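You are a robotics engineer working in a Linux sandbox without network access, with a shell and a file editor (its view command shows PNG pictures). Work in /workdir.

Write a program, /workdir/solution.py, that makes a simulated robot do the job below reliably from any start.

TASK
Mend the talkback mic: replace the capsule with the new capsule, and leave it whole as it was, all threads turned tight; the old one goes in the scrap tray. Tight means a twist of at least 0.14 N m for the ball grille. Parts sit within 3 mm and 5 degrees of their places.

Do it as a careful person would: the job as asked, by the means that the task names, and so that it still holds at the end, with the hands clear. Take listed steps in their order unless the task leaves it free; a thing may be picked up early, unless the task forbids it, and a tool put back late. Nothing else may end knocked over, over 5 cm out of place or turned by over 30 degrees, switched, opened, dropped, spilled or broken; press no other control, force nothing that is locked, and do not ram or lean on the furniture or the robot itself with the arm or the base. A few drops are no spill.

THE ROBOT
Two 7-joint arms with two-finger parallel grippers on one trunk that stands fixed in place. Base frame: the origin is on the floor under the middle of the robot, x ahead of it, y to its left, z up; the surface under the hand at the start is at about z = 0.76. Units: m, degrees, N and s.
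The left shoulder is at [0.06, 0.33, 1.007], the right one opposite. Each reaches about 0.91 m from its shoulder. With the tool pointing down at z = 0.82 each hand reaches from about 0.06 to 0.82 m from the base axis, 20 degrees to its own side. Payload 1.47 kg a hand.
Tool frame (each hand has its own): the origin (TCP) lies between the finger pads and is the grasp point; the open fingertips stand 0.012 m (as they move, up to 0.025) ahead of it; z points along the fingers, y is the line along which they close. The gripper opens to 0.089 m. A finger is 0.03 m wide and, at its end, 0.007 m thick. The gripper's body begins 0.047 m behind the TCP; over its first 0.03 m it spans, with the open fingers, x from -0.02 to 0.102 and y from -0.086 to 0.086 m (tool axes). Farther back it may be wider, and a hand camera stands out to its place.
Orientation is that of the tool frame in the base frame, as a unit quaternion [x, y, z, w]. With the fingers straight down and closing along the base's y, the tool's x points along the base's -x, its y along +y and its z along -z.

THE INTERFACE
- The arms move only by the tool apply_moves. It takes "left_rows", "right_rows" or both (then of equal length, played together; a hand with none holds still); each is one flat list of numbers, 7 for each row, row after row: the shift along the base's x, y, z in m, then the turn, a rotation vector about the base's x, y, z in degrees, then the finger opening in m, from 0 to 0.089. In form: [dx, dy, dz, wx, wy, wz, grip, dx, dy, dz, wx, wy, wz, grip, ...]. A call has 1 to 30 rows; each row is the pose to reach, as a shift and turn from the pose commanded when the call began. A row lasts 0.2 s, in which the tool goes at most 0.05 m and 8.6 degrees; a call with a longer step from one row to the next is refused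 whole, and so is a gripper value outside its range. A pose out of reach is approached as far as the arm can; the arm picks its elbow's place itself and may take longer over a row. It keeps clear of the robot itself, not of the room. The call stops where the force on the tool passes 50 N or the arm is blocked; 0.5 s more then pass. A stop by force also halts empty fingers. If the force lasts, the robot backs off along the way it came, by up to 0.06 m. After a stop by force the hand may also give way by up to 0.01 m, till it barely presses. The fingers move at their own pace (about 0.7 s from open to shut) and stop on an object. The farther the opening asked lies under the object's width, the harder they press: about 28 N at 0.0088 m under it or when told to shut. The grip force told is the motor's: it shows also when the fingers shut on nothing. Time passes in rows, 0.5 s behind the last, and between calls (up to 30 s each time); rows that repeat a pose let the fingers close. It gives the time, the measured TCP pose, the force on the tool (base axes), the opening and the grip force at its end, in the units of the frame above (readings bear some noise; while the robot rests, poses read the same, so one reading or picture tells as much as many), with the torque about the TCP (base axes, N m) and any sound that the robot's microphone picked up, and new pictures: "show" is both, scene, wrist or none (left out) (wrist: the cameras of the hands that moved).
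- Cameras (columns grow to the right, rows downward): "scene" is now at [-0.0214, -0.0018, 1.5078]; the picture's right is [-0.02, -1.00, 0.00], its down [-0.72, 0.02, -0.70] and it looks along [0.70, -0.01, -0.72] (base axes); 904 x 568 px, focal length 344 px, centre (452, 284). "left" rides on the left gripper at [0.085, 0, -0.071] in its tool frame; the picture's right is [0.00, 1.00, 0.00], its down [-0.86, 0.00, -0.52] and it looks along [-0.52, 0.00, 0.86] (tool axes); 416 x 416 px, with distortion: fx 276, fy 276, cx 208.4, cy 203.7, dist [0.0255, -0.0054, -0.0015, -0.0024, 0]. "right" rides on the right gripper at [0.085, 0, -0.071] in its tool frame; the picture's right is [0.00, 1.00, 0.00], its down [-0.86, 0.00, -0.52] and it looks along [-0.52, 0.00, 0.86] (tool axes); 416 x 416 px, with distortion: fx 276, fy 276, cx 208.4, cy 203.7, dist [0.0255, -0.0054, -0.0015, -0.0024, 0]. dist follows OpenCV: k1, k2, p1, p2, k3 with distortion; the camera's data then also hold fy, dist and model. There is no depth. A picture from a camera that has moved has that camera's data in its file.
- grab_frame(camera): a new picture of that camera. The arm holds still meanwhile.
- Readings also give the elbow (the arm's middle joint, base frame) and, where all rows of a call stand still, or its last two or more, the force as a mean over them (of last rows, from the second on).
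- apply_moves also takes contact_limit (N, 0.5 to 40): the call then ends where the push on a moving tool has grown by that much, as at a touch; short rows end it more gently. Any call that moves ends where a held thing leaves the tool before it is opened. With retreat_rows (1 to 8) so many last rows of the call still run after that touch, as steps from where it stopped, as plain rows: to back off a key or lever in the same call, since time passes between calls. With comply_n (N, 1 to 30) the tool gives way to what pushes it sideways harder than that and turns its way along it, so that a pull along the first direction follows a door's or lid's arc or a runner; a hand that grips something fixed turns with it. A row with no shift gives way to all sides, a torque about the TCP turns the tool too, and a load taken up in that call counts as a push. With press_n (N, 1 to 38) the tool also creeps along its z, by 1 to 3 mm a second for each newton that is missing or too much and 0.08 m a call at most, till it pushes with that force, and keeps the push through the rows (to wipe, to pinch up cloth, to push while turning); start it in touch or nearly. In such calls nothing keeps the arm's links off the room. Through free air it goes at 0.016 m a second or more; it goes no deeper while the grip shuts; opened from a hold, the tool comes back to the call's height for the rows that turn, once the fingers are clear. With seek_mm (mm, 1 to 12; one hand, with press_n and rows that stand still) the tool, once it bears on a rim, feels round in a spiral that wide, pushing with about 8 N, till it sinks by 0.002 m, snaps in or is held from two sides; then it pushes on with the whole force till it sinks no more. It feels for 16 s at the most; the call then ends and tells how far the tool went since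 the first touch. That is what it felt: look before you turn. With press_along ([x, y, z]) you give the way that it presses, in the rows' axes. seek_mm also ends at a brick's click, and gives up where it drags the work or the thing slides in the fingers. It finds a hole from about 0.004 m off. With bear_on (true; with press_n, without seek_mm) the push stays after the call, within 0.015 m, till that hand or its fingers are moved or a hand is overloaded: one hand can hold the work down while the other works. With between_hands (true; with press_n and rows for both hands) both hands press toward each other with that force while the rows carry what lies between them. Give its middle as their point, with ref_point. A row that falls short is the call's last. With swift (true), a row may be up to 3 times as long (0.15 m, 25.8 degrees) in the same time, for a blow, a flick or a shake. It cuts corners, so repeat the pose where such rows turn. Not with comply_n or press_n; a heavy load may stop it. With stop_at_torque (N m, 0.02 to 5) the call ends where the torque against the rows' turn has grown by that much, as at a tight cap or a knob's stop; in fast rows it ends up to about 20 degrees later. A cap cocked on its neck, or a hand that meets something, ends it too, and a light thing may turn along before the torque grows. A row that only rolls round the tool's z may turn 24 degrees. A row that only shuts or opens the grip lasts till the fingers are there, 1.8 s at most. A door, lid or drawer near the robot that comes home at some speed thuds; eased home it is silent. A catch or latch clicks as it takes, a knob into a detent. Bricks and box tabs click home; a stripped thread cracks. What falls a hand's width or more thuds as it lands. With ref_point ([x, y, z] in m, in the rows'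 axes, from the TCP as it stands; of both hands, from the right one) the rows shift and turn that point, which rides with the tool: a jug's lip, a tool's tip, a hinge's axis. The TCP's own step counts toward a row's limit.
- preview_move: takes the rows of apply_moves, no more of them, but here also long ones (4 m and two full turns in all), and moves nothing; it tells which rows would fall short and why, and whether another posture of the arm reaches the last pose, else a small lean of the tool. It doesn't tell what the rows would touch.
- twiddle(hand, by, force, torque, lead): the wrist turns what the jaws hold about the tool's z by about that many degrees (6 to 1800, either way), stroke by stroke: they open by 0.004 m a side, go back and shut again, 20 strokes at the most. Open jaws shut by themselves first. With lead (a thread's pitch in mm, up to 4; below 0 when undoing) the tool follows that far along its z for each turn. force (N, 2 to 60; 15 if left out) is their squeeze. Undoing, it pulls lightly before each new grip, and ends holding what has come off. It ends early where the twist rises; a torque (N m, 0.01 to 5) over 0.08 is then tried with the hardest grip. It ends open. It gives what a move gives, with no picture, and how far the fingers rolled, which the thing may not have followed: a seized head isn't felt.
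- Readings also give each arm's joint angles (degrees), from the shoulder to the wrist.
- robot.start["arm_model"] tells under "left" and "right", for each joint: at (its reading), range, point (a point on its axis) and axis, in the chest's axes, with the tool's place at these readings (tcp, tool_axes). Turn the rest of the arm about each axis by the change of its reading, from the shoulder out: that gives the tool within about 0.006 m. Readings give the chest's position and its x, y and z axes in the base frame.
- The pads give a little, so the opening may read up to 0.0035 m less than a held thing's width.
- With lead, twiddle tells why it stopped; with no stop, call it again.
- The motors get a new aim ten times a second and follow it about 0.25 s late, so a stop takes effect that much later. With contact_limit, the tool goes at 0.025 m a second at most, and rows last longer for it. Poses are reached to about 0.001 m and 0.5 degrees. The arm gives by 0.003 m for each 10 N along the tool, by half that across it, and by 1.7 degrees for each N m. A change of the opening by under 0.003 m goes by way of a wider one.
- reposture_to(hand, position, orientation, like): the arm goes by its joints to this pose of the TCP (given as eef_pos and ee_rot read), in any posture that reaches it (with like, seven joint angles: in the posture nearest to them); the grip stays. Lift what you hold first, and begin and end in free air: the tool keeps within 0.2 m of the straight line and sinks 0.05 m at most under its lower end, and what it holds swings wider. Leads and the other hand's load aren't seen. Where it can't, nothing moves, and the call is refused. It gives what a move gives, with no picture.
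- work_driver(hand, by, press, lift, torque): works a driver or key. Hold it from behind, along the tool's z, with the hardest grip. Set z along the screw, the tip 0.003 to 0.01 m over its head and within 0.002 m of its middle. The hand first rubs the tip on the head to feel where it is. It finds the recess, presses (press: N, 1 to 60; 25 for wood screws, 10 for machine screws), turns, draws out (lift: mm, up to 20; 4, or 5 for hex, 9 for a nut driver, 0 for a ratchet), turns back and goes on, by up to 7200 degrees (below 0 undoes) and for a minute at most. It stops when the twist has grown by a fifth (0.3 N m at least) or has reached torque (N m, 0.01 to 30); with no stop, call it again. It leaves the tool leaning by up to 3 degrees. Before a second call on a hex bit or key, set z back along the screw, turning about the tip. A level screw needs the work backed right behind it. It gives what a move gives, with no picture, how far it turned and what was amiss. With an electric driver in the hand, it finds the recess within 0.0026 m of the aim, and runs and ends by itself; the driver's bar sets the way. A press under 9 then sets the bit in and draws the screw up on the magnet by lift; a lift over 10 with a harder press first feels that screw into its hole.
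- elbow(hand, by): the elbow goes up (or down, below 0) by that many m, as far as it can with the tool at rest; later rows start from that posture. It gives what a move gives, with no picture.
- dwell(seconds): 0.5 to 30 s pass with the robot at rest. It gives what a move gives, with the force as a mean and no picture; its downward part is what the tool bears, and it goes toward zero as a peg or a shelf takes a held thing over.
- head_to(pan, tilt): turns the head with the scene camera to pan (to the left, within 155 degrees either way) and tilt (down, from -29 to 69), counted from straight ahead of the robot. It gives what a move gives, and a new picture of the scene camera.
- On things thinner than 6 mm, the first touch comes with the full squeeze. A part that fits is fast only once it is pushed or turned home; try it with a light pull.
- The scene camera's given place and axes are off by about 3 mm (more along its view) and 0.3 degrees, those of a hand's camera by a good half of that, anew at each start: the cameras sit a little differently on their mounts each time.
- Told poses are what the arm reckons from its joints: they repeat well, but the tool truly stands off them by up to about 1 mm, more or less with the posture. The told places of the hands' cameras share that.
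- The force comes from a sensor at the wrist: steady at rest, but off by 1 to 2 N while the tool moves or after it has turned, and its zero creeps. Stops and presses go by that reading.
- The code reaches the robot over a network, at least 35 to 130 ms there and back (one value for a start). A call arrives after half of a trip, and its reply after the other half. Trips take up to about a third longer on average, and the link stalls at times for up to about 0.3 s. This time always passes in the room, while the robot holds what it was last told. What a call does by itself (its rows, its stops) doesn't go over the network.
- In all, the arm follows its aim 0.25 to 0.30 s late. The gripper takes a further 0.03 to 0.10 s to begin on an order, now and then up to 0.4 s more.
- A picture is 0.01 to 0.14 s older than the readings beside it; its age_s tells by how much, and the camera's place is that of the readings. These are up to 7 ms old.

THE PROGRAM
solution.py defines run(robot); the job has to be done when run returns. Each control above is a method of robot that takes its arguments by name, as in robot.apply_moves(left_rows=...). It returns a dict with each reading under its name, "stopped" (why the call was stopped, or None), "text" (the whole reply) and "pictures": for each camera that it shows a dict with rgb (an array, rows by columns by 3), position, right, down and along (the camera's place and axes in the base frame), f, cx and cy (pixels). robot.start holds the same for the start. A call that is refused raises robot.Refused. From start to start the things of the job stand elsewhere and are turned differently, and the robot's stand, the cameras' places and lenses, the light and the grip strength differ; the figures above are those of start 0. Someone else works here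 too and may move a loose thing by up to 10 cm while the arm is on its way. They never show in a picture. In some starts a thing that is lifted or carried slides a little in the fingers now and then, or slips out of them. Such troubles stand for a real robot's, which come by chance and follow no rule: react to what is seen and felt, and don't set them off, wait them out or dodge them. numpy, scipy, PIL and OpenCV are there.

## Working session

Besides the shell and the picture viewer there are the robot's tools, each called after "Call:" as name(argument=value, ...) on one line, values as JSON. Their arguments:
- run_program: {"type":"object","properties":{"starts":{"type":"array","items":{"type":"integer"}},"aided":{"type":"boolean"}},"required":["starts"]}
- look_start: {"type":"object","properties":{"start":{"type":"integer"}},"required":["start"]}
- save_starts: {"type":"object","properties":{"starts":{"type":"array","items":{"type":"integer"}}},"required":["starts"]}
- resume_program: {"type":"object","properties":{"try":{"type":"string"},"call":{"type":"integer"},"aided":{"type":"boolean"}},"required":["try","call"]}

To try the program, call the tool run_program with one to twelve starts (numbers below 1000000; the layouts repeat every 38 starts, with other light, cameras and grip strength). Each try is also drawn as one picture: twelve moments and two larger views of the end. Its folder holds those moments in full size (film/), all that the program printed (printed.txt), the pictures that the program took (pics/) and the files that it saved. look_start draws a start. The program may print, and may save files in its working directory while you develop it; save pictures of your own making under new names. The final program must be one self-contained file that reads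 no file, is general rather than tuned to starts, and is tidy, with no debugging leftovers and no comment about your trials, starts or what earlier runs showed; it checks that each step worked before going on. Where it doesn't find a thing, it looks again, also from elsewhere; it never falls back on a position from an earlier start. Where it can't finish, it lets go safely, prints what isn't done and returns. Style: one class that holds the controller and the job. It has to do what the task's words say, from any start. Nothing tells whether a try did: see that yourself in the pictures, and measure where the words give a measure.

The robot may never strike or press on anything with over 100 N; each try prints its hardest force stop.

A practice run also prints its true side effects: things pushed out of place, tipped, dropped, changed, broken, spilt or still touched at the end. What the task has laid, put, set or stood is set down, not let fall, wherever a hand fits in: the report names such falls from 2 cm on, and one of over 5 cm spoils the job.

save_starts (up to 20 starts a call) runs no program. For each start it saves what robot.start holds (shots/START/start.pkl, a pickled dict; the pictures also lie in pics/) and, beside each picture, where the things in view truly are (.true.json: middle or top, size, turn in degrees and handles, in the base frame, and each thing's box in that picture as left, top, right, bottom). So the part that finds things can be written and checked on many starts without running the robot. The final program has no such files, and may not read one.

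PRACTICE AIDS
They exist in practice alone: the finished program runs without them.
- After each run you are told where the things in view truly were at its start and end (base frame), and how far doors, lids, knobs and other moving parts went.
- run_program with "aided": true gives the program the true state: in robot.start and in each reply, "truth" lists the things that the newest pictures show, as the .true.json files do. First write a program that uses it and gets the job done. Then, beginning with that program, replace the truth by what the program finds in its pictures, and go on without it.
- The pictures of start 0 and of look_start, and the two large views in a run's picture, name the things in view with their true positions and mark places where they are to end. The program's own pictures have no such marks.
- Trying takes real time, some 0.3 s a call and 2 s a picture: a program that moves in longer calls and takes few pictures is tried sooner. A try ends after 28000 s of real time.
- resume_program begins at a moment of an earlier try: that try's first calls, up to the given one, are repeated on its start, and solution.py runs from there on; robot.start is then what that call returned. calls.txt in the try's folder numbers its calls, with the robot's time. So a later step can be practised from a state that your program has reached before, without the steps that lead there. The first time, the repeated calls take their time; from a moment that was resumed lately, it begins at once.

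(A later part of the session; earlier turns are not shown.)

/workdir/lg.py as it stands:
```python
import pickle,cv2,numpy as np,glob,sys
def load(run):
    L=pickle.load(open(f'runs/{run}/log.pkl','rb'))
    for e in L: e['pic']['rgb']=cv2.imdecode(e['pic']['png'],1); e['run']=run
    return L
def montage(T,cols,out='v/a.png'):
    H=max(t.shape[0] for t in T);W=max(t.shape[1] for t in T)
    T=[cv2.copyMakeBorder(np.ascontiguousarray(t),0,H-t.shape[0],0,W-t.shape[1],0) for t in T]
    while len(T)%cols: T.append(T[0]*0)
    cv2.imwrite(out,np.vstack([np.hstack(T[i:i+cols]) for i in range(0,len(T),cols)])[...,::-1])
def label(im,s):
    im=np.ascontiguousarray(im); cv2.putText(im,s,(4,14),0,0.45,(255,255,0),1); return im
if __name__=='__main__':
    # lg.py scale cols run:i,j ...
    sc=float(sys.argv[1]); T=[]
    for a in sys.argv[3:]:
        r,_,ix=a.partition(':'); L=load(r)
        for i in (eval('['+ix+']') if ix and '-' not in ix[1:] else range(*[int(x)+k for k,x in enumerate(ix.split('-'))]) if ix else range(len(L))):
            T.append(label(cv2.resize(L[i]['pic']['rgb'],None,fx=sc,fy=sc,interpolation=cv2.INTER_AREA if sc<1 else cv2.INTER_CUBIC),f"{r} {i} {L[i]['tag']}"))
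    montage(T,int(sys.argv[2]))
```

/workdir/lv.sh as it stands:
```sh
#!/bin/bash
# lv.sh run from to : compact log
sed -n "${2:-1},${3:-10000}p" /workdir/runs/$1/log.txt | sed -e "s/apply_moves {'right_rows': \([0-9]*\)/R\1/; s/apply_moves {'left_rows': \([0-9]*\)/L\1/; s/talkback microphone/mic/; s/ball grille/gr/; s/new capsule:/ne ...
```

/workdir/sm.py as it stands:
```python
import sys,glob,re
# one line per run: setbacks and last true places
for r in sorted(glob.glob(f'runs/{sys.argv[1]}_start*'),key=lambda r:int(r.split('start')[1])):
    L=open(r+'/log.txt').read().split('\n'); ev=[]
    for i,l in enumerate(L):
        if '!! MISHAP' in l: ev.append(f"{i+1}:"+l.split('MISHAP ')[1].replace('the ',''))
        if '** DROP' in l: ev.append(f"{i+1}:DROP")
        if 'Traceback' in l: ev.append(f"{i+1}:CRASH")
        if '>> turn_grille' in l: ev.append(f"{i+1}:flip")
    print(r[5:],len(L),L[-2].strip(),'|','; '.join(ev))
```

```bash
cd /workdir && python sm.py 024 && ./lv.sh 024_start3 28 110 230
```

```text
024_start1 216 cpu 18.4857 | 166:DROP; 169:ball grille slipped out of fingers in line_up
024_start3 247 cpu 11.7426 | 44:DROP; 48:ball grille slipped out of fingers in take_grille_off; 87:grille doesn't come loose in take_grille_off; 125:grille doesn't come loose in take_grille_off; 163:grille doesn't come loose in take_grille_off; 201:grille doesn't come loose in take_grille_off; 239:grille doesn't come loose in take_grille_off
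024_start6 209 cpu 21.0296 | 
024_start11 254 cpu 44.3779 | 115:DROP; 118:new capsule slipped out of fingers in fit_new_capsule; 150:new capsule has moved in look_again; 174:new capsule has moved in look_again; 198:new capsule has moved in look_again; 222:new capsule has moved in look_again; 246:new capsule has moved in look_again
024_start14 216 cpu 18.7137 | 166:DROP; 169:ball grille slipped out of fingers in line_up
024_start19 278 cpu 47.345 | 152:DROP; 155:ball grille slipped out of fingers in inspect_mic
024_start22 256 cpu 27.8917 | 46:DROP; 49:ball grille slipped out of fingers in put_down; 155:flip
024_start25 218 cpu 20.9112 | 75:DROP; 78:old capsule slipped out of fingers in put_down
024_start28 248 cpu 21.0816 | 151:DROP; 157:ball grille slipped out of fingers in inspect_mic
024_start30 283 cpu 96.2451 | 111:DROP; 114:new capsule slipped out of fingers in inspect_mic
024_start33 367 cpu 32.8978 | 75:DROP; 78:old capsule slipped out of fingers in put_down; 115:fingers met something on way to old capsule in pick; 150:fingers met something on way to old capsule in pick; 185:fingers met something on way to old capsule in pick
024_start36 278 cpu 23.7248 | 115:DROP; 118:new capsule slipped out of fingers in fit_new_capsule
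#18 pic 7 right check_mic new:[0.696,-0.123,0.775]/35.0/0 gr:[0.585,-0.08,0.874]/-90.0/0 mic:[0.585,-0.08,0.808]/-90.0/0
 check_mic c=[0.5854,-0.0798,0.7611] a=[0.0,0.0,1.0] s=0.74 e=0.91
#19 R2} t=48.8 p=[0.5856,-0.08,0.8799] F=[0.1,0.0,0.2] T=[0.01,0.01,0.0] w=0.076 J=[28,26,-3,97,2,57,-1] 
#20 R4} t=50.6 p=[0.5855,-0.08,0.8816] F=[0.03,-0.45,1.76] T=[-0.01,0.0,0.0] w=0.0521 J=[28,26,-3,97,1,57,-1] 
#21 R2} t=51.6 p=[0.5855,-0.08,0.8816] F=[-0.2,-1.0,6.4] T=[0.0,0.05,0.0] w=0.0521 J=[28,26,-3,97,1,56,-1] 
#22 R3} t=52.7 p=[0.5855,-0.08,0.8816] F=[-0.78,-0.91,6.29] T=[-0.1,-0.13,-0.24] w=0.0521 J=[27,26,-2,97,1,57,-7] 
#23 R3} t=53.9 p=[0.5855,-0.0799,0.8816] F=[-1.2,-1.4,6.47] T=[-0.01,0.04,-0.17] w=0.0521 J=[26,26,0,97,0,57,-14] 
#24 R3} t=55.0 p=[0.5855,-0.0799,0.8816] F=[-0.79,-0.94,6.43] T=[0.03,0.01,-0.1] w=0.0521 J=[25,26,1,97,0,57,-21] 
#25 R3} t=56.2 p=[0.5855,-0.0799,0.8816] F=[-2.92,-1.85,7.11] T=[-0.06,0.02,-0.04] w=0.0521 J=[24,26,2,97,-1,57,-27] 
#26 R3} t=57.4 p=[0.5854,-0.0799,0.8816] F=[-3.34,-2.17,7.16] T=[-0.02,-0.03,-0.03] w=0.0521 J=[22,26,3,97,-2,57,-34] 
#27 R3} t=58.5 p=[0.5854,-0.0798,0.8816] F=[-3.17,-2.26,7.15] T=[0.02,-0.02,-0.04] w=0.0521 J=[24,26,2,97,-1,57,-42] 
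#28 R4} t=60.5 p=[0.5854,-0.0798,0.8817] F=[-0.8,-0.35,0.04] T=[0.05,-0.12,-0.01] w=0.0719 J=[24,26,2,97,-1,57,-42] 
#29 R2} t=61.5 p=[0.5847,-0.08,0.8759] F=[-0.9,-0.5,-0.3] T=[0.06,-0.12,-0.01] w=0.0719 J=[24,26,2,97,-1,57,-41] 
#30 twiddle {'hand': 'right','by': -720,'force': 20,'torque': 0.08,'lead': -1.0} t=124.3 p=[0.5852,-0.0803,0.8789] F=[-0.63,-0.49,-0.27] T=[0.07,-0.1,0.0] w=0.0645 J=[16,27,12,95,-6,59,-38] ['fingers rolled: -720.0','strokes: 6']
#31 twiddle {'hand': 'right','by': -720,'force': 20,'torque': 0.08,'lead': -1.0} t=145.9 p=[0.5852,-0.081,0.885] F=[-7.2,-3.2,-2.0] T=[0.48,-1.07,0.03] w=0.0515 J=[-4,31,37,95,-22,62,-168] ['fingers rolled: -320.0','strokes: 3','s
#32 R5} t=147.4 p=[0.5854,-0.0808,0.9147] F=[-7.0,-2.9,-1.9] T=[0.44,-1.03,0.04] w=0.0515 J=[-5,30,38,92,-20,66,-169] 
 ** DROP at [ 0.5854 -0.0808 0.9147]
#33 R8} t=150.2 p=[0.5861,-0.0752,0.9286] F=[-8.45,-3.08,6.24] T=[0.48,-0.89,0.0] w=0.0 J=[-5,29,38,91,-20,67,-170] 
#34 R3} t=151.3 p=[0.585,-0.0798,0.9289] F=[-7.7,-3.3,-0.5] T=[0.47,-1.04,0.03] w=0.0 J=[-5,29,38,91,-20,68,-170] ['stopped in row 3 (right hand): the held thing left the tool; the commanded pose is now the measured one']
#35 dwell {'seconds': 0.6} t=152.5 p=[0.5852,-0.0798,0.9289] F=[-7.21,-3.12,-1.2] T=[0.48,-1.04,0.03] w=0.0 J=[-5,29,38,91,-20,68,-170] 
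 !! MISHAP the gr slipped out of the fingers in take_grille_off
 >> clear_hands
#36 R4} t=154.3 p=[0.5852,-0.0801,0.929] F=[-7.1,-3.01,-1.29] T=[0.43,-1.07,0.03] w=0.0415 J=[-5,29,38,91,-20,68,-170] 
#37 R4} t=155.6 p=[0.5854,-0.0791,0.9836] F=[-7.1,-2.9,-1.4] T=[0.43,-1.04,0.03] w=0.0415 J=[-4,27,39,85,-18,75,-171] 
#38 R29} t=162.0 p=[0.3354,-0.3772,1.0678] F=[0.2,-0.2,-0.3] T=[0.03,0.02,-0.01] w=0.0415 J=[-41,-43,21,134,14,87,-39] 
#39 R5} t=163.6 p=[0.3003,-0.4206,1.0806] F=[0.3,0.1,0.0] T=[-0.01,0.05,-0.02] w=0.0415 J=[-50,-47,18,134,13,91,-22] 
 >> next_step
 >> inspect_mic
#40 R17} t=167.6 p=[0.5719,-0.0855,0.9457] F=[0.0,-0.3,-0.2] T=[0.05,0.01,-0.01] w=0.0415 J=[-21,32,59,93,-29,71,19] 
#41 pic 8 right inspect_mic new:[0.696,-0.123,0.775]/35.0/0 gr:[0.585,-0.08,0.877]/-77.0/0 mic:[0.585,-0.08,0.808]/-90.0/0
 mic True c=[0.585,-0.0802,0.7612] a=[0.0,0.0,1.0] s=0.89 e=0.95 grille c=[0.5856,-0.0798,0.8784] a=[-0.03,-0.01,1.0] s=0.74 e=0.93
 >> take_grille_off
 >> reach_round_top
#42 R2} t=169.1 p=[0.5844,-0.0808,0.9453] F=[0.1,-0.1,0.0] T=[-0.01,0.03,0.0] w=0.0756 J=[-18,35,58,90,-30,72,18] 
#43 pic 9 right check_mic new:[0.696,-0.123,0.775]/35.0/0 gr:[0.585,-0.08,0.877]/-77.0/0 mic:[0.585,-0.08,0.808]/-90.0/0
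 check_mic c=[0.5845,-0.08,0.7614] a=[0.0,0.0,1.0] s=0.89 e=0.94
#44 R3} t=170.3 p=[0.5845,-0.0795,0.9181] F=[0.0,-0.2,-0.2] T=[0.02,-0.01,-0.01] w=0.0756 J=[-19,37,58,92,-33,69,20] 
#45 R9,'contact_limit': 5} t=172.7 p=[0.5848,-0.0799,0.8808] F=[0.4,0.1,0.0] T=[0.0,0.06,0.0] w=0.0756 J=[-18,39,55,95,-35,65,21] 
#46 pic 10 right check_mic new:[0.696,-0.123,0.775]/35.0/0 gr:[0.585,-0.08,0.877]/-77.0/0 mic:[0.585,-0.08,0.808]/-90.0/0
 check_mic c=[0.5852,-0.08,0.7611] a=[0.0,0.0,1.0] s=0.68 e=0.83
#47 R2} t=173.8 p=[0.5856,-0.0799,0.8796] F=[0.1,0.0,0.4] T=[0.01,0.02,0.0] w=0.0756 J=[-18,39,55,95,-35,64,21] 
#48 R4} t=175.5 p=[0.5857,-0.0801,0.88] F=[1.86,0.45,0.27] T=[-0.03,0.04,0.01] w=0.0508 J=[-18,39,55,95,-35,64,22] 
#49 R2} t=176.5 p=[0.5857,-0.0801,0.88] F=[1.0,-0.7,4.8] T=[-0.05,0.08,0.02] w=0.0508 J=[-18,39,55,95,-35,64,22] 
#50 R3} t=177.7 p=[0.5857,-0.0799,0.8797] F=[-1.14,-0.92,5.43] T=[0.04,-0.03,-0.46] w=0.0505 J=[-18,40,56,95,-36,65,16] 
#51 R3} t=178.8 p=[0.5854,-0.0801,0.8793] F=[-1.41,-0.34,5.86] T=[0.02,-0.13,-0.33] w=0.0508 J=[-19,40,57,95,-36,65,9] 
#52 R3} t=180.0 p=[0.5858,-0.08,0.8784] F=[-0.4,-0.91,5.83] T=[-0.06,-0.16,-0.47] w=0.0512 J=[-20,42,59,95,-38,66,3] 
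#53 R3} t=181.2 p=[0.5858,-0.0798,0.8779] F=[-1.08,0.63,4.32] T=[0.0,-0.05,-0.38] w=0.0512 J=[-20,42,60,95,-39,66,-3] 
#54 R3} t=182.3 p=[0.5857,-0.0805,0.8773] F=[-0.94,-0.7,4.95] T=[0.06,-0.04,-0.47] w=0.0515 J=[-21,43,61,95,-40,67,-10] 
#55 R3} t=183.5 p=[0.5856,-0.0801,0.8767] F=[-0.99,-0.71,4.43] T=[0.07,-0.11,-0.45] w=0.0521 J=[-21,44,61,95,-41,67,-16] 
#56 R3} t=184.6 p=[0.5853,-0.0804,0.8757] F=[-1.0,-0.7,3.21] T=[0.09,-0.15,-0.3] w=0.0521 J=[-22,44,62,95,-42,68,-23] 
#57 R3} t=185.8 p=[0.5852,-0.0804,0.8752] F=[-1.11,-1.24,2.88] T=[0.11,-0.2,-0.05] w=0.0508 J=[-23,46,64,94,-44,69,-29] 
#58 R3} t=187.0 p=[0.5852,-0.0803,0.8752] F=[-1.97,-0.92,3.49] T=[0.07,-0.19,-0.42] w=0.0505 J=[-23,46,65,94,-45,69,-35] 
#59 R3} t=188.1 p=[0.5855,-0.0802,0.8749] F=[-1.97,-1.05,4.64] T=[0.12,-0.19,-0.44] w=0.0505 J=[-24,47,66,94,-46,69,-42] 
#60 R3} t=189.3 p=[0.586,-0.0807,0.8746] F=[-1.77,-1.39,4.49] T=[0.12,-0.24,-0.41] w=0.0508 J=[-24,48,67,94,-46,70,-49] 
#61 R3} t=190.4 p=[0.5856,-0.0805,0.874] F=[-2.69,-0.91,4.02] T=[0.11,-0.3,-0.41] w=0.0508 J=[-24,48,67,94,-47,70,-55] 
#62 R3} t=191.6 p=[0.5853,-0.0807,0.8737] F=[-2.85,-1.45,3.19] T=[0.15,-0.31,-0.4] w=0.0512 J=[-25,49,68,94,-48,71,-62] 
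#63 R3} t=192.8 p=[0.585,-0.0808,0.8735] F=[-3.22,-1.81,2.93] T=[0.21,-0.42,-0.47] w=0.0512 J=[-25,51,70,94,-50,72,-68] 
#64 R3} t=193.9 p=[0.5851,-0.0811,0.8731] F=[-3.43,-2.17,1.37] T=[0.29,-0.45,-0.2] w=0.0515 J=[-26,51,71,94,-51,72,-75] 
#65 R3} t=195.1 p=[0.5849,-0.0796,0.8727] F=[-4.02,-2.33,0.03] T=[0.25,-0.51,-0.27] w=0.0515 J=[-26,52,71,94,-51,73,-81] 
 !! MISHAP the grille doesn't come loose in take_grille_off
 >> clear_hands
#66 R4} t=196.7 p=[0.585,-0.0807,0.8728] F=[-3.62,-1.61,-0.66] T=[0.24,-0.51,0.02] w=0.0673 J=[-26,52,71,94,-51,73,-82] 
#67 R4} t=198.0 p=[0.5848,-0.08,0.9278] F=[-3.4,-1.7,-0.7] T=[0.26,-0.49,0.01] w=0.0673 J=[-26,49,75,90,-48,79,-84] 
#68 R23} t=203.2 p=[0.3,-0.4205,1.0803] F=[0.0,-0.2,0.5] T=[0.02,0.0,0.0] w=0.0673 J=[-141,58,148,132,-27,100,30] 
 >> next_step
 >> inspect_mic
#69 R17} t=207.3 p=[0.5709,-0.0783,0.9659] F=[0.3,0.0,0.1] T=[0.01,0.05,0.01] w=0.0673 J=[-120,-24,139,92,16,70,20] 
#70 pic 11 right inspect_mic new:[0.696,-0.123,0.775]/35.0/0 gr:[0.586,-0.08,0.877]/-6.0/0 mic:[0.586,-0.08,0.808]/-19.0/0
 mic True c=[0.5851,-0.0811,0.7612] a=[0.0,0.0,1.0] s=0.89 e=0.95 grille c=[0.5858,-0.081,0.8764] a=[-0.03,0.02,1.0] s=0.75 e=0.93
 >> take_grille_off
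 >> reach_round_top
#71 R6} t=209.5 p=[0.5849,-0.0811,0.945] F=[0.1,0.0,0.1] T=[0.01,0.03,0.01] w=0.0763 J=[-126,-26,145,91,16,68,-10] 
#72 pic 12 right check_mic new:[0.696,-0.123,0.775]/35.0/0 gr:[0.586,-0.08,0.877]/-6.0/0 mic:[0.586,-0.08,0.808]/-19.0/0
 check_mic c=[0.5853,-0.0807,0.7613] a=[0.0,0.0,1.0] s=0.86 e=0.93
#73 R3} t=210.8 p=[0.5855,-0.0812,0.918] F=[0.1,-0.2,-0.4] T=[0.03,0.01,0.0] w=0.0763 J=[-126,-28,144,94,18,64,-12] 
#74 R9,'contact_limit': 5} t=213.5 p=[0.5856,-0.0803,0.8808] F=[0.0,0.0,0.4] T=[0.0,-0.01,-0.01] w=0.0763 J=[-127,-30,146,96,19,59,-12] 
#75 pic 13 right check_mic new:[0.696,-0.123,0.775]/35.0/0 gr:[0.586,-0.08,0.877]/-6.0/0 mic:[0.586,-0.08,0.808]/-19.0/0
 check_mic c=[0.5852,-0.0809,0.7616] a=[0.0,0.0,1.0] s=0.73 e=0.91
#76 R2} t=214.5 p=[0.5848,-0.0812,0.8804] F=[-0.2,-0.1,0.1] T=[0.03,-0.03,-0.01] w=0.0763 J=[-127,-30,146,96,19,59,-12] 
#77 R4} t=216.3 p=[0.585,-0.0814,0.8808] F=[-0.06,-0.01,0.35] T=[0.0,-0.02,-0.01] w=0.0524 J=[-127,-30,146,97,19,59,-12] 
#78 R2} t=217.3 p=[0.585,-0.0814,0.8807] F=[-2.6,-0.9,5.4] T=[-0.04,0.06,0.0] w=0.0524 J=[-127,-30,146,96,19,59,-12] 
#79 R3} t=218.4 p=[0.5855,-0.081,0.8801] F=[-0.31,0.16,3.84] T=[0.02,0.0,-0.22] w=0.0515 J=[-127,-30,147,97,19,59,-18] 
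#80 R3} t=219.6 p=[0.5855,-0.081,0.8795] F=[-0.06,-0.31,3.56] T=[-0.07,-0.1,-0.34] w=0.0505 J=[-129,-29,150,97,17,59,-24] 
```

```bash
cd /workdir && ./lv.sh 024_start11 112 178 230
```

```text
 held True c=[-0.0015,-0.0002,0.0217] a=[0.23,0.0,-0.97] room c=[0.6687,-0.2324,0.9244] a=[0.23,0.04,0.97]
 mic True c=[0.6846,-0.2302,0.7609] a=[0.0,0.0,1.0] s=0.88 e=0.96 None c=[0.6916,-0.2294,0.8742] a=[0.07,-0.05,1.0] s=0.16 e=0.46
#76 R2} t=247.6 p=[0.6754,-0.2322,0.9278] F=[0.1,-0.1,-0.1] T=[0.01,0.01,0.01] w=0.0255 J=[5,26,5,90,-3,57,2] 
 ** DROP at [ 0.6754 -0.2322 0.9278]
#77 R8} t=250.5 p=[0.6754,-0.2321,0.9277] F=[0.1,-0.08,0.01] T=[0.01,0.03,0.01] w=0.0 J=[5,26,5,90,-3,57,2] 
#78 R2} t=251.5 p=[0.681,-0.231,0.9095] F=[0.1,0.2,0.1] T=[-0.04,0.02,0.0] w=0.0 J=[4,24,5,98,-3,44,2] 
 !! MISHAP the new capsule slipped out of the fingers in fit_new_capsule
 >> clear_hands
#79 R4} t=253.3 p=[0.6813,-0.2309,0.9098] F=[0.08,-0.08,0.08] T=[0.0,0.03,0.01] w=0.0417 J=[4,24,5,98,-3,44,2] 
#80 R4} t=254.7 p=[0.6685,-0.2323,0.9633] F=[0.0,0.0,0.0] T=[0.01,0.01,0.01] w=0.0417 J=[4,19,6,98,-3,50,1] 
#81 R16} t=258.6 p=[0.2996,-0.4203,1.08] F=[0.1,-0.1,-0.3] T=[0.03,0.02,0.0] w=0.0417 J=[-11,-44,-6,135,-4,89,-1] 
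 >> next_step
 >> inspect_mic
#82 R16} t=262.5 p=[0.67,-0.2323,0.9456] F=[-0.2,0.0,0.0] T=[0.0,-0.03,0.0] w=0.0417 J=[4,30,8,79,-4,71,3] 
#83 pic 21 right inspect_mic new:[0.383,-0.181,0.773]/154.0/90 gr:[0.651,-0.365,0.786]/-109.0/0 mic:[0.685,-0.23,0.808]/-90.0/0
 mic True c=[0.6844,-0.2301,0.761] a=[0.0,0.0,1.0] s=0.89 e=0.96 None c=[0.6886,-0.2286,0.8685] a=[-0.04,-0.06,1.0] s=0.10 e=0.29
 >> fit_new_capsule
 >> locate:new
#84 R8} t=266.4 p=[0.5302,-0.2551,0.9055] F=[0.1,0.0,0.2] T=[-0.01,0.03,0.01] w=0.0417 J=[18,-4,-8,159,2,-19,-2] 
#85 pic 22 right locate:new new:[0.383,-0.181,0.773]/154.0/90 gr:[0.651,-0.365,0.786]/-109.0/0 capsule:[0.673,-0.005,0.779]/-71.0/0 mic:[0.685,-0.23,0.808]/-90.0/0
#86 R10} t=270.9 p=[0.776,-0.2391,0.964] F=[-0.1,0.0,-0.1] T=[0.01,-0.01,0.01] w=0.0417 J=[25,45,-31,62,25,64,-11] 
#87 pic 23 right locate:new new:[0.383,-0.181,0.773]/154.0/90 gr:[0.651,-0.365,0.786]/-109.0/0 capsule:[0.673,-0.005,0.779]/-71.0/0 mic:[0.685,-0.23,0.808]/-90.0/0
#88 R7} t=275.7 p=[0.6685,-0.1021,0.9647] F=[0.1,0.0,-0.1] T=[-0.01,0.01,0.01] w=0.0417 J=[44,27,-29,90,17,52,-10] 
#89 pic 24 right locate:new new:[0.383,-0.181,0.773]/154.0/90 gr:[0.651,-0.365,0.786]/-109.0/0 capsule:[0.673,-0.005,0.779]/-71.0/0 mic:[0.685,-0.23,0.808]/-90.0/0
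#90 R6} t=280.0 p=[0.5374,-0.1427,0.9752] F=[0.1,-0.2,-0.2] T=[0.03,0.01,0.01] w=0.0417 J=[50,9,-31,106,5,67,-4] 
#91 pic 25 right locate:new new:[0.383,-0.181,0.773]/154.0/90 gr:[0.651,-0.365,0.786]/-109.0/0 mic:[0.685,-0.23,0.808]/-90.0/0
#92 R9} t=284.2 p=[0.3683,-0.187,0.8534] F=[0.0,-0.1,-0.2] T=[0.02,0.01,0.02] w=0.0417 J=[54,-16,-30,152,-12,43,10] 
#93 pic 26 right locate:new new:[0.383,-0.181,0.773]/154.0/90 gr:[0.651,-0.365,0.786]/-109.0/0 mic:[0.685,-0.23,0.808]/-90.0/0
#94 R14} t=288.3 p=[0.3755,-0.169,0.8504] F=[0.0,0.0,-0.4] T=[-0.01,0.0,0.0] w=0.0417 J=[41,-12,-15,150,-4,41,95] 
#95 pic 27 right locate:new new:[0.383,-0.181,0.773]/154.0/90 gr:[0.651,-0.365,0.786]/-109.0/0 mic:[0.685,-0.23,0.808]/-90.0/0
 locate c=[0.3828,-0.1813,0.774] a=[0.44,0.9,-0.0] s=0.73 e=0.86
 >> pick:new
#96 R22} t=295.4 p=[0.3954,-0.1553,0.8385] F=[-0.2,-0.2,-0.4] T=[0.0,-0.02,0.01] w=0.0476 J=[46,3,-14,135,-8,54,-27] 
#97 pic 28 right look_again:new new:[0.383,-0.181,0.773]/154.0/90 gr:[0.651,-0.365,0.786]/-109.0/0 mic:[0.685,-0.23,0.808]/-90.0/0
 look_again c=[0.3824,-0.1815,0.7739] a=[0.43,0.9,-0.0] s=0.61 e=0.98
#98 R2} t=296.5 p=[0.3937,-0.1583,0.8263] F=[-0.2,0.0,-0.3] T=[-0.02,-0.02,0.02] w=0.0476 J=[45,4,-14,137,-8,52,-27] 
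#99 R9,'contact_limit': 5} t=298.9 p=[0.3899,-0.1654,0.7902] F=[0.1,0.1,0.0] T=[-0.01,0.01,0.02] w=0.0476 J=[51,8,-21,139,-7,45,-28] 
#100 pic 29 right look_again:new new:[0.383,-0.181,0.773]/154.0/90 gr:[0.651,-0.365,0.786]/-109.0/0 mic:[0.685,-0.23,0.808]/-90.0/0
 !! MISHAP the new capsule has moved in look_again
 >> clear_hands
#101 R4} t=300.7 p=[0.3899,-0.1654,0.7903] F=[0.08,-0.01,-0.04] T=[0.0,0.01,0.01] w=0.0636 J=[51,8,-21,139,-7,45,-28] 
#102 R4} t=302.1 p=[0.3956,-0.1536,0.8437] F=[0.1,0.1,-0.3] T=[-0.02,0.03,0.0] w=0.0636 J=[52,2,-20,135,-8,55,-27] 
#103 R15} t=305.8 p=[0.2997,-0.4205,1.0803] F=[0.1,-0.2,-0.2] T=[0.02,0.02,-0.01] w=0.0636 J=[19,-49,-24,134,-18,93,17] 
 >> next_step
 >> inspect_mic
#104 R16} t=309.9 p=[0.6702,-0.2317,0.9449] F=[0.4,-0.1,0.2] T=[0.01,0.05,0.0] w=0.0636 J=[28,33,-27,79,14,72,-8] 
#105 pic 30 right inspect_mic new:[0.383,-0.181,0.773]/154.0/90 gr:[0.651,-0.365,0.786]/-109.0/0 mic:[0.685,-0.23,0.808]/-90.0/0
 mic True c=[0.6843,-0.2303,0.761] a=[0.0,0.0,1.0] s=0.88 e=0.95 None c=[0.6871,-0.2282,0.8654] a=[0.01,-0.06,1.0] s=0.10 e=0.29
 >> fit_new_capsule
 >> locate:new
#106 R12} t=314.1 p=[0.3681,-0.1883,0.8542] F=[0.3,-0.2,0.0] T=[0.03,0.05,0.0] w=0.0636 J=[45,-16,-21,152,-8,43,6] 
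#107 pic 31 right locate:new new:[0.383,-0.181,0.773]/154.0/90 gr:[0.651,-0.365,0.786]/-109.0/0 mic:[0.685,-0.23,0.808]/-90.0/0
#108 R14} t=318.1 p=[0.3756,-0.1687,0.8508] F=[0.2,0.2,-0.2] T=[-0.04,0.04,0.01] w=0.0636 J=[34,-11,-7,150,-2,41,94] 
#109 pic 32 right locate:new new:[0.383,-0.181,0.773]/154.0/90 gr:[0.651,-0.365,0.786]/-109.0/0 mic:[0.685,-0.23,0.808]/-90.0/0
 locate c=[0.3827,-0.1813,0.7735] a=[0.44,0.9,0.01] s=0.73 e=0.85
 >> pick:new
#110 R22} t=324.9 p=[0.3956,-0.1544,0.839] F=[0.3,0.1,-0.2] T=[-0.02,0.05,-0.01] w=0.0476 J=[38,3,-7,135,-9,54,-27] 
#111 pic 33 right look_again:new new:[0.383,-0.181,0.773]/154.0/90 gr:[0.651,-0.365,0.786]/-109.0/0 mic:[0.685,-0.23,0.808]/-90.0/0
 look_again c=[0.3826,-0.1817,0.7734] a=[0.43,0.9,0.01] s=0.61 e=0.99
#112 R2} t=326.1 p=[0.3937,-0.1586,0.8267] F=[0.2,0.1,0.0] T=[-0.01,0.02,-0.02] w=0.0476 J=[38,4,-7,136,-9,52,-27] 
#113 R9,'contact_limit': 5} t=328.5 p=[0.3899,-0.1662,0.7898] F=[0.0,0.1,0.2] T=[-0.02,0.0,0.01] w=0.0476 J=[37,8,-7,139,-10,45,-26] 
#114 pic 34 right look_again:new new:[0.383,-0.181,0.773]/154.0/90 gr:[0.651,-0.365,0.786]/-109.0/0 mic:[0.685,-0.23,0.808]/-90.0/0
 !! MISHAP the new capsule has moved in look_again
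 >> clear_hands
#115 R4} t=330.2 p=[0.3899,-0.1661,0.7898] F=[0.04,0.08,0.17] T=[-0.02,0.01,0.01] w=0.0636 J=[37,8,-7,139,-10,45,-26] 
#116 R4} t=331.7 p=[0.3954,-0.1536,0.8435] F=[0.1,0.1,0.1] T=[0.0,0.02,0.0] w=0.0636 J=[38,2,-6,135,-9,55,-26] 
#117 R15} t=335.3 p=[0.3003,-0.4206,1.0795] F=[0.0,0.1,0.2] T=[0.0,-0.01,0.0] w=0.0636 J=[11,-47,-20,134,-14,92,12] 
```

```bash
cd /workdir && ./lv.sh 024_start33 72 118 230; echo ......;  ./lv.sh 024_start33 186 240 230 | cut -c1-200; echo ......; ./lv.sh 024_start28 146 160 230
```

```text
#51 R12} t=185.2 p=[0.5855,-0.0794,0.9137] F=[0.3,-0.1,0.0] T=[0.03,0.05,0.01] w=0.026 J=[11,25,17,94,-8,62,5] 
 >> put_down
#52 R2} t=186.3 p=[0.5835,-0.0518,0.9094] F=[0.3,0.2,0.1] T=[-0.03,0.03,-0.01] w=0.026 J=[13,27,18,91,-9,63,6] 
 ** DROP at [ 0.5835 -0.0518 0.9094]
#53 R8} t=189.2 p=[0.5836,-0.0521,0.9095] F=[0.07,0.11,0.24] T=[-0.02,0.02,0.0] w=0.0 J=[13,27,18,91,-9,63,6] 
#54 R10} t=191.8 p=[0.573,0.1443,0.8358] F=[0.0,0.2,0.3] T=[-0.02,0.01,-0.01] w=0.0 J=[34,58,18,52,-16,72,7] 
 !! MISHAP the old capsule slipped out of the fingers in put_down
 >> clear_hands
#55 R4} t=193.7 p=[0.573,0.1443,0.8359] F=[0.04,0.29,0.22] T=[-0.07,0.02,0.0] w=0.0421 J=[34,58,18,52,-16,72,6] 
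#56 R4} t=195.1 p=[0.5723,0.1443,0.8909] F=[0.1,0.1,0.0] T=[-0.02,0.03,0.0] w=0.0421 J=[35,57,19,45,-16,80,6] 
#57 R23} t=200.4 p=[0.2995,-0.4205,1.0803] F=[-0.2,0.4,0.1] T=[-0.06,-0.02,0.01] w=0.0421 J=[-9,-44,-7,134,-5,89,1] 
 >> next_step
 >> inspect_mic
#58 R17} t=204.7 p=[0.5723,-0.0849,0.9448] F=[0.4,0.0,0.0] T=[0.0,0.07,-0.01] w=0.0421 J=[12,20,15,95,-6,65,4] 
#59 pic 13 right inspect_mic new:[0.657,0.021,0.775]/-131.0/0 gr:[0.56,-0.216,0.786]/82.0/0 capsule:[0.568,0.014,0.775]/136.0/180 mic:[0.585,-0.08,0.808]/-90.0/0
 mic True c=[0.5852,-0.0789,0.7603] a=[0.0,0.0,1.0] s=0.89 e=0.95 None c=[0.5891,-0.0772,0.8592] a=[0.0,-0.07,1.0] s=0.31 e=0.73
 >> fetch_old_capsule
 >> old_capsule_is_in_tray
 >> find_tray
#60 R9} t=208.1 p=[0.5614,0.1339,0.9298] F=[-0.5,0.4,0.2] T=[-0.06,-0.07,0.01] w=0.0421 J=[34,50,18,50,-14,81,6] 
#61 pic 14 right find_tray new:[0.657,0.021,0.775]/-131.0/0 gr:[0.56,-0.216,0.786]/82.0/0 capsule:[0.568,0.014,0.775]/136.0/180 mic:[0.585,-0.08,0.808]/-90.0/0
#62 R16} t=212.2 p=[0.5624,0.1129,0.8818] F=[-0.9,3.5,-1.9] T=[-0.46,-0.17,-0.13] w=0.0421 J=[14,38,35,89,-28,46,-75] 
#63 pic 15 right old_capsule_is_in_tray new:[0.657,0.021,0.775]/-131.0/0 gr:[0.56,-0.216,0.786]/82.0/0 capsule:[0.568,0.014,0.775]/136.0/180 mic:[0.585,-0.08,0.808]/-90.0/0
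#64 R27} t=218.5 p=[0.5421,0.1355,0.8813] F=[0.6,0.7,-0.6] T=[-0.09,0.09,0.0] w=0.0421 J=[44,33,0,90,0,42,92] 
#65 pic 16 right old_capsule_is_in_tray new:[0.657,0.021,0.775]/-131.0/0 gr:[0.56,-0.216,0.786]/82.0/0 capsule:[0.568,0.014,0.775]/136.0/180 mic:[0.585,-0.08,0.808]/-90.0/0
#66 R6} t=220.6 p=[0.5055,0.1015,0.8528] F=[1.4,0.6,-2.2] T=[0.1,-0.03,0.06] w=0.0421 J=[49,26,-5,129,-1,-19,94] 
#67 pic 17 right old_capsule_is_in_tray new:[0.657,0.021,0.775]/-131.0/0 gr:[0.56,-0.216,0.786]/82.0/0 capsule:[0.568,0.014,0.775]/136.0/180 mic:[0.585,-0.08,0.808]/-90.0/0
 in tray False
 >> locate:old
#68 R17} t=225.0 p=[0.5583,0.1404,0.9753] F=[0.3,0.5,0.1] T=[-0.06,0.05,0.0] w=0.0421 J=[39,56,15,31,-12,94,34] 
#69 pic 18 right locate:old new:[0.657,0.021,0.775]/-131.0/0 gr:[0.56,-0.216,0.786]/82.0/0 capsule:[0.568,0.014,0.775]/136.0/180 mic:[0.585,-0.08,0.808]/-90.0/0
#70 R7} t=228.1 p=[0.5555,0.0074,0.854] F=[0.0,0.5,0.5] T=[-0.07,0.01,0.0] w=0.0421 J=[19,33,19,93,-13,57,8] 
#71 pic 19 right locate:old new:[0.657,0.021,0.775]/-131.0/0 gr:[0.56,-0.216,0.786]/82.0/0 capsule:[0.568,0.014,0.775]/136.0/180 mic:[0.585,-0.08,0.808]/-90.0/0
#72 R14} t=232.1 p=[0.5594,0.0279,0.8553] F=[0.2,0.5,-0.3] T=[-0.07,0.06,0.01] w=0.0421 J=[33,34,3,88,-2,58,92] 
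#73 pic 20 right locate:old new:[0.657,0.021,0.775]/-131.0/0 gr:[0.56,-0.216,0.786]/82.0/0 capsule:[0.568,0.014,0.775]/136.0/180 mic:[0.585,-0.08,0.808]/-90.0/0
 locate c=[0.5678,0.0154,0.7757] a=[-0.01,0.0,-1.0] s=0.75 e=0.91
 >> fetch:old
 >> pick:old
#74 R15} t=236.8 p=[0.5681,0.0155,0.8395] F=[0.2,0.5,0.0] T=[-0.07,0.04,-0.01] w=0.0481 J=[18,37,21,89,-15,57,2] 
#75 pic 21 right look_again:old new:[0.657,0.021,0.775]/-131.0/0 gr:[0.56,-0.216,0.786]/82.0/0 capsule:[0.568,0.014,0.775]/136.0/180 mic:[0.585,-0.08,0.808]/-90.0/0
 look_again c=[0.5678,0.0155,0.7758] a=[-0.01,-0.0,-1.0] s=0.77 e=0.97
#76 R2} t=238.1 p=[0.5673,0.0146,0.827] F=[0.1,0.3,-0.4] T=[-0.05,0.02,0.0] w=0.0481 J=[18,38,21,90,-15,55,2] 
#77 R9,'contact_limit': 5} t=240.6 p=[0.5691,0.0171,0.7952] F=[0.2,-0.1,1.2] T=[0.01,0.0,-0.01] w=0.0481 J=[19,41,20,90,-17,52,3] ['touch 9
 !! MISHAP the fingers met something on the way to the old capsule in pick
 >> clear_hands
#78 R4} t=242.2 p=[0.5691,0.0171,0.7953] F=[0.11,0.02,0.18] T=[-0.02,0.01,0.01] w=0.064 J=[19,41,20,90,-17,52,3] 
#79 R4} t=243.7 p=[0.5681,0.0173,0.8499] F=[0.6,0.1,0.0] T=[-0.02,0.08,0.0] w=0.064 J=[18,37,21,88,-15,58,2] 
......
 >> clear_hands
#120 R4} t=329.6 p=[0.5697,0.0167,0.7952] F=[0.0,-0.04,-0.14] T=[-0.01,0.01,0.0] w=0.0645 J=[10,44,31,90,-27,53,8] 
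#121 R4} t=331.0 p=[0.5688,0.0168,0.8503] F=[0.2,0.0,-0.5] T=[0.01,0.04,-0.01] w=0.0645 J=[9,39,33,88,-24,59,6] 
#122 R21} t=336.0 p=[0.3005,-0.4199,1.08] F=[0.2,-0.1,0.0] T=[0.0,0.03,0.0] w=0.0645 J=[-26,-44,3,134,2,89,-8] 
 >> next_step
 >> inspect_mic
#123 R17} t=340.2 p=[0.5716,-0.0853,0.9449] F=[0.1,0.2,0.0] T=[-0.02,0.01,-0.01] w=0.0645 J=[-2,23,34,95,-13,67,9] 
#124 pic 38 right inspect_mic new:[0.657,0.021,0.775]/-131.0/0 gr:[0.56,-0.216,0.786]/82.0/0 capsule:[0.568,0.014,0.775]/136.0/180 mic:[0.585,-0.08,0.808]/-90.0/0
 mic True c=[0.5853,-0.0788,0.7603] a=[0.0,0.0,1.0] s=0.88 e=0.94 None c=[0.5922,-0.0756,0.8762] a=[-0.03,-0.01,1.0] s=0.12 e=0.34
 >> fetch_old_capsule
 >> old_capsule_is_in_tray
 >> find_tray
#125 R9} t=343.9 p=[0.5619,0.1277,0.9298] F=[0.0,0.2,-0.3] T=[-0.02,0.0,-0.01] w=0.0645 J=[27,52,33,52,-26,83,10] 
#126 pic 39 right find_tray new:[0.657,0.021,0.775]/-131.0/0 gr:[0.56,-0.216,0.786]/82.0/0 capsule:[0.568,0.014,0.775]/136.0/180 mic:[0.585,-0.08,0.808]/-90.0/0
#127 R17} t=348.2 p=[0.5632,0.1087,0.8818] F=[-1.2,2.4,-2.3] T=[-0.29,-0.25,-0.1] w=0.0645 J=[4,44,49,88,-42,51,-68] 
#128 pic 40 right old_capsule_is_in_tray new:[0.657,0.021,0.775]/-131.0/0 gr:[0.56,-0.216,0.786]/82.0/0 capsule:[0.568,0.014,0.775]/136.0/180 mic:[0.585,-0.08,0.808]/-90.0/0
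#129 R27} t=354.5 p=[0.5419,0.1311,0.8807] F=[0.2,0.4,-1.4] T=[-0.01,-0.01,0.0] w=0.0645 J=[30,34,17,91,-15,43,100] 
#130 pic 41 right old_capsule_is_in_tray new:[0.657,0.021,0.775]/-131.0/0 gr:[0.56,-0.216,0.786]/82.0/0 capsule:[0.568,0.014,0.775]/136.0/180 mic:[0.585,-0.08,0.808]/-90.0/0
#131 R6} t=356.8 p=[0.5058,0.0971,0.8535] F=[1.5,0.3,-2.6] T=[0.16,-0.04,0.09] w=0.0645 J=[60,26,-22,128,-26,-20,120] 
#132 pic 42 right old_capsule_is_in_tray new:[0.657,0.021,0.775]/-131.0/0 gr:[0.56,-0.216,0.786]/82.0/0 capsule:[0.568,0.014,0.775]/136.0/180 mic:[0.585,-0.08,0.808]/-90.0/0
 in tray False
 >> locate:old
#133 R20} t=361.8 p=[0.5565,0.0071,0.8553] F=[-0.1,-0.4,-0.5] T=[0.06,-0.01,-0.01] w=0.0645 J=[-1,41,46,91,-32,62,19] 
#134 pic 43 right locate:old new:[0.657,0.021,0.775]/-131.0/0 gr:[0.56,-0.216,0.786]/82.0/0 capsule:[0.568,0.014,0.775]/136.0/180 mic:[0.585,-0.08,0.808]/-90.0/0
#135 R14} t=365.7 p=[0.5765,0.0035,0.8564] F=[-0.3,2.6,-2.1] T=[-0.39,-0.05,-0.01] w=0.0645 J=[-8,51,59,85,-44,69,-67] 
#136 pic 44 right locate:old new:[0.657,0.021,0.775]/-131.0/0 gr:[0.56,-0.216,0.786]/82.0/0 capsule:[0.568,0.014,0.775]/136.0/180 mic:[0.585,-0.08,0.808]/-90.0/0
 locate c=[0.5682,0.0158,0.7762] a=[0.0,0.01,-1.0] s=0.80 e=0.95
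 >> fetch:old
 >> pick:old
#137 R12} t=369.7 p=[0.5678,0.016,0.8396] F=[0.0,0.4,-0.5] T=[-0.07,0.0,-0.01] w=0.0484 J=[-1,46,48,87,-37,64,1] 
#138 pic 45 right look_again:old new:[0.657,0.021,0.775]/-131.0/0 gr:[0.56,-0.216,0.786]/82.0/0 capsule:[0.568,0.014,0.775]/136.0/180 mic:[0.585,-0.08,0.808]/-90.0/0
 look_again c=[0.5682,0.0156,0.7761] a=[0.0,0.0,-1.0] s=0.79 e=0.99
#139 R2} t=370.9 p=[0.5677,0.0154,0.8277] F=[0.0,0.4,-0.3] T=[-0.05,0.0,0.0] w=0.0484 J=[-1,47,48,88,-38,62,1] 
#140 R9,'contact_limit': 5} t=373.4 p=[0.5687,0.0155,0.7898] F=[-0.2,-0.4,0.2] T=[0.06,-0.03,0.0] w=0.0484 J=[0,50,45,88,-40,58,2] 
#141 pic 46 right look_again:old new:[0.657,0.021,0.775]/-131.0/0 gr:[0.56,-0.216,0.786]/82.0/0 capsule:[0.568,0.014,0.775]/136.0/180 mic:[0.585,-0.08,0.808]/-90.0/0
 look_again c=[0.5682,0.0152,0.7762] a=[-0.0,0.0,-1.0] s=0.56 e=0.96
#142 R2} t=374.6 p=[0.5688,0.0156,0.79] F=[-0.3,-0.4,0.2] T=[0.05,-0.04,-0.01] w=0.0484 J=[0,50,45,88,-40,58,2] 
#143 R4} t=376.4 p=[0.5688,0.0152,0.7899] F=[-0.14,-0.19,1.15] T=[0.06,-0.03,0.01] w=0.0255 J=[1,50,45,88,-40,58,3] 
#144 R5} t=378.0 p=[0.5682,0.0151,0.8196] F=[0.1,-0.1,-0.3] T=[0.02,0.0,0.0] w=0.0255 J=[0,47,46,88,-38,61,2] 
 >> put_down
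#145 R20} t=382.9 p=[0.5624,0.1398,0.8251] F=[0.0,-0.5,-1.0] T=[0.03,-0.1,0.07] w=0.0255 J=[40,42,17,96,-95,51,124] 
#146 pic 47 right put_down new:[0.657,0.021,0.775]/-131.0/0 gr:[0.56,-0.216,0.786]/82.0/0 capsule:[0.574,0.138,0.815]/82.0/121 mic:[0.585,-0.08,0.808]/-90.0/0
 held True c=[-0.0048,-0.0002,0.0183] a=[0.09,0.01,1.0] room c=[0.575,0.1394,0.811] a=[0.88,-0.05,-0.48]
#147 R13,'contact_limit': 4} t=386.2 p=[0.5624,0.1396,0.7944] F=[0.2,-0.3,0.6] T=[0.05,-0.01,0.06] w=0.0255 J=[40,46,16,94,-98,51,128] ['touch 11
#148 dwell {'seconds': 0.6} t=387.4 p=[0.5623,0.1396,0.7944] F=[0.09,-0.2,0.7] T=[0.02,-0.03,0.02] w=0.0255 J=[40,46,16,94,-98,51,128] 
#149 R4} t=389.1 p=[0.5624,0.1396,0.7944] F=[0.13,0.01,0.08] T=[0.0,-0.01,0.0] w=0.0416 J=[40,46,16,94,-98,51,128] 
#150 R4} t=390.5 p=[0.517,0.1415,0.8247] F=[-0.2,0.0,-0.6] T=[-0.01,-0.1,0.0] w=0.0416 J=[42,39,18,102,-94,54,128] 
 >> old_capsule_is_in_tray
 >> find_tray
#151 R12} t=393.7 p=[0.5578,0.1355,0.9295] F=[0.3,-0.4,1.3] T=[0.06,0.03,-0.01] w=0.0416 J=[26,54,39,50,-31,84,42] 
#152 pic 48 right find_tray new:[0.657,0.021,0.775]/-131.0/0 gr:[0.56,-0.216,0.786]/82.0/0 capsule:[0.565,0.138,0.777]/88.0/90 mic:[0.585,-0.08,0.808]/-90.0/0
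 in tray True
 >> next_step
 >> inspect_mic
#153 R9} t=396.4 p=[0.5722,-0.0852,0.9452] F=[-0.4,-0.6,1.3] T=[0.08,-0.08,0.0] w=0.0416 J=[-16,29,52,94,-24,69,15] 
......
#94 pic 26 right look_again:grille new:[0.635,-0.181,0.863]/164.0/0 gr:[0.499,-0.21,0.786]/90.0/0 mic:[0.635,-0.181,0.808]/-89.0/0
 look_again c=[0.4993,-0.2093,0.7863] a=[-0.0,0.0,1.0] s=0.65 e=0.88
#95 R2} t=246.1 p=[0.4991,-0.2097,0.7907] F=[0.1,0.1,0.2] T=[-0.01,0.02,-0.02] w=0.0735 J=[1,15,14,132,-7,34,2] 
#96 R4} t=247.9 p=[0.4991,-0.2097,0.7908] F=[0.03,0.13,0.27] T=[-0.02,0.02,-0.01] w=0.0512 J=[1,15,14,132,-7,34,2] 
#97 R5} t=249.6 p=[0.4994,-0.2089,0.8216] F=[0.0,0.4,-0.5] T=[-0.05,0.0,0.0] w=0.0508 J=[0,10,15,131,-5,39,0] 
 ** DROP at [ 0.4994 -0.2089 0.8216]
#98 R8} t=252.4 p=[0.5011,-0.2088,0.8258] F=[-0.73,0.14,4.53] T=[-0.02,-0.01,0.0] w=0.0387 J=[0,10,15,130,-5,39,0] 
#99 R2} t=253.4 p=[0.5011,-0.2088,0.8258] F=[-1.3,0.2,8.3] T=[-0.01,-0.01,0.0] w=0.0387 J=[0,10,15,130,-5,39,0] 
 >> inspect_mic
#100 R7} t=254.4 p=[0.5044,-0.2078,0.8338] F=[-2.6,0.8,12.9] T=[-0.04,0.03,0.0] w=0.0225 J=[0,10,15,130,-4,40,0] ['stops so far: 1,the hardest at 50 N','stopped in row 2 (right hand): the force on the tool passed its limit at 50 N
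#101 dwell {'seconds': 0.6} t=255.6 p=[0.5054,-0.2059,0.8366] F=[-1.14,1.78,13.96] T=[-0.03,0.13,-0.01] w=0.0 J=[0,10,16,129,-4,41,0] ['stops so far: 1,the hardest at 50 N']
 !! MISHAP the gr slipped out of the fingers in inspect_mic
 >> clear_hands
#102 R4} t=257.8 p=[0.5053,-0.2064,0.8366] F=[-0.12,0.26,0.46] T=[-0.04,0.02,0.0] w=0.0415 J=[0,10,15,129,-4,41,-1] ['stops so far: 1,the hardest at 50 N']
#103 R4} t=259.3 p=[0.5016,-0.2085,0.882] F=[0.1,0.0,0.0] T=[0.01,0.01,0.0] w=0.0415 J=[0,4,16,127,-2,49,-2] ['stops so far: 1,the hardest at 50 N']
```

```bash
cd /workdir && python lg.py 1.2 4 024_start11:27,28,29 024_start33:21
```

```text
(no output)
```

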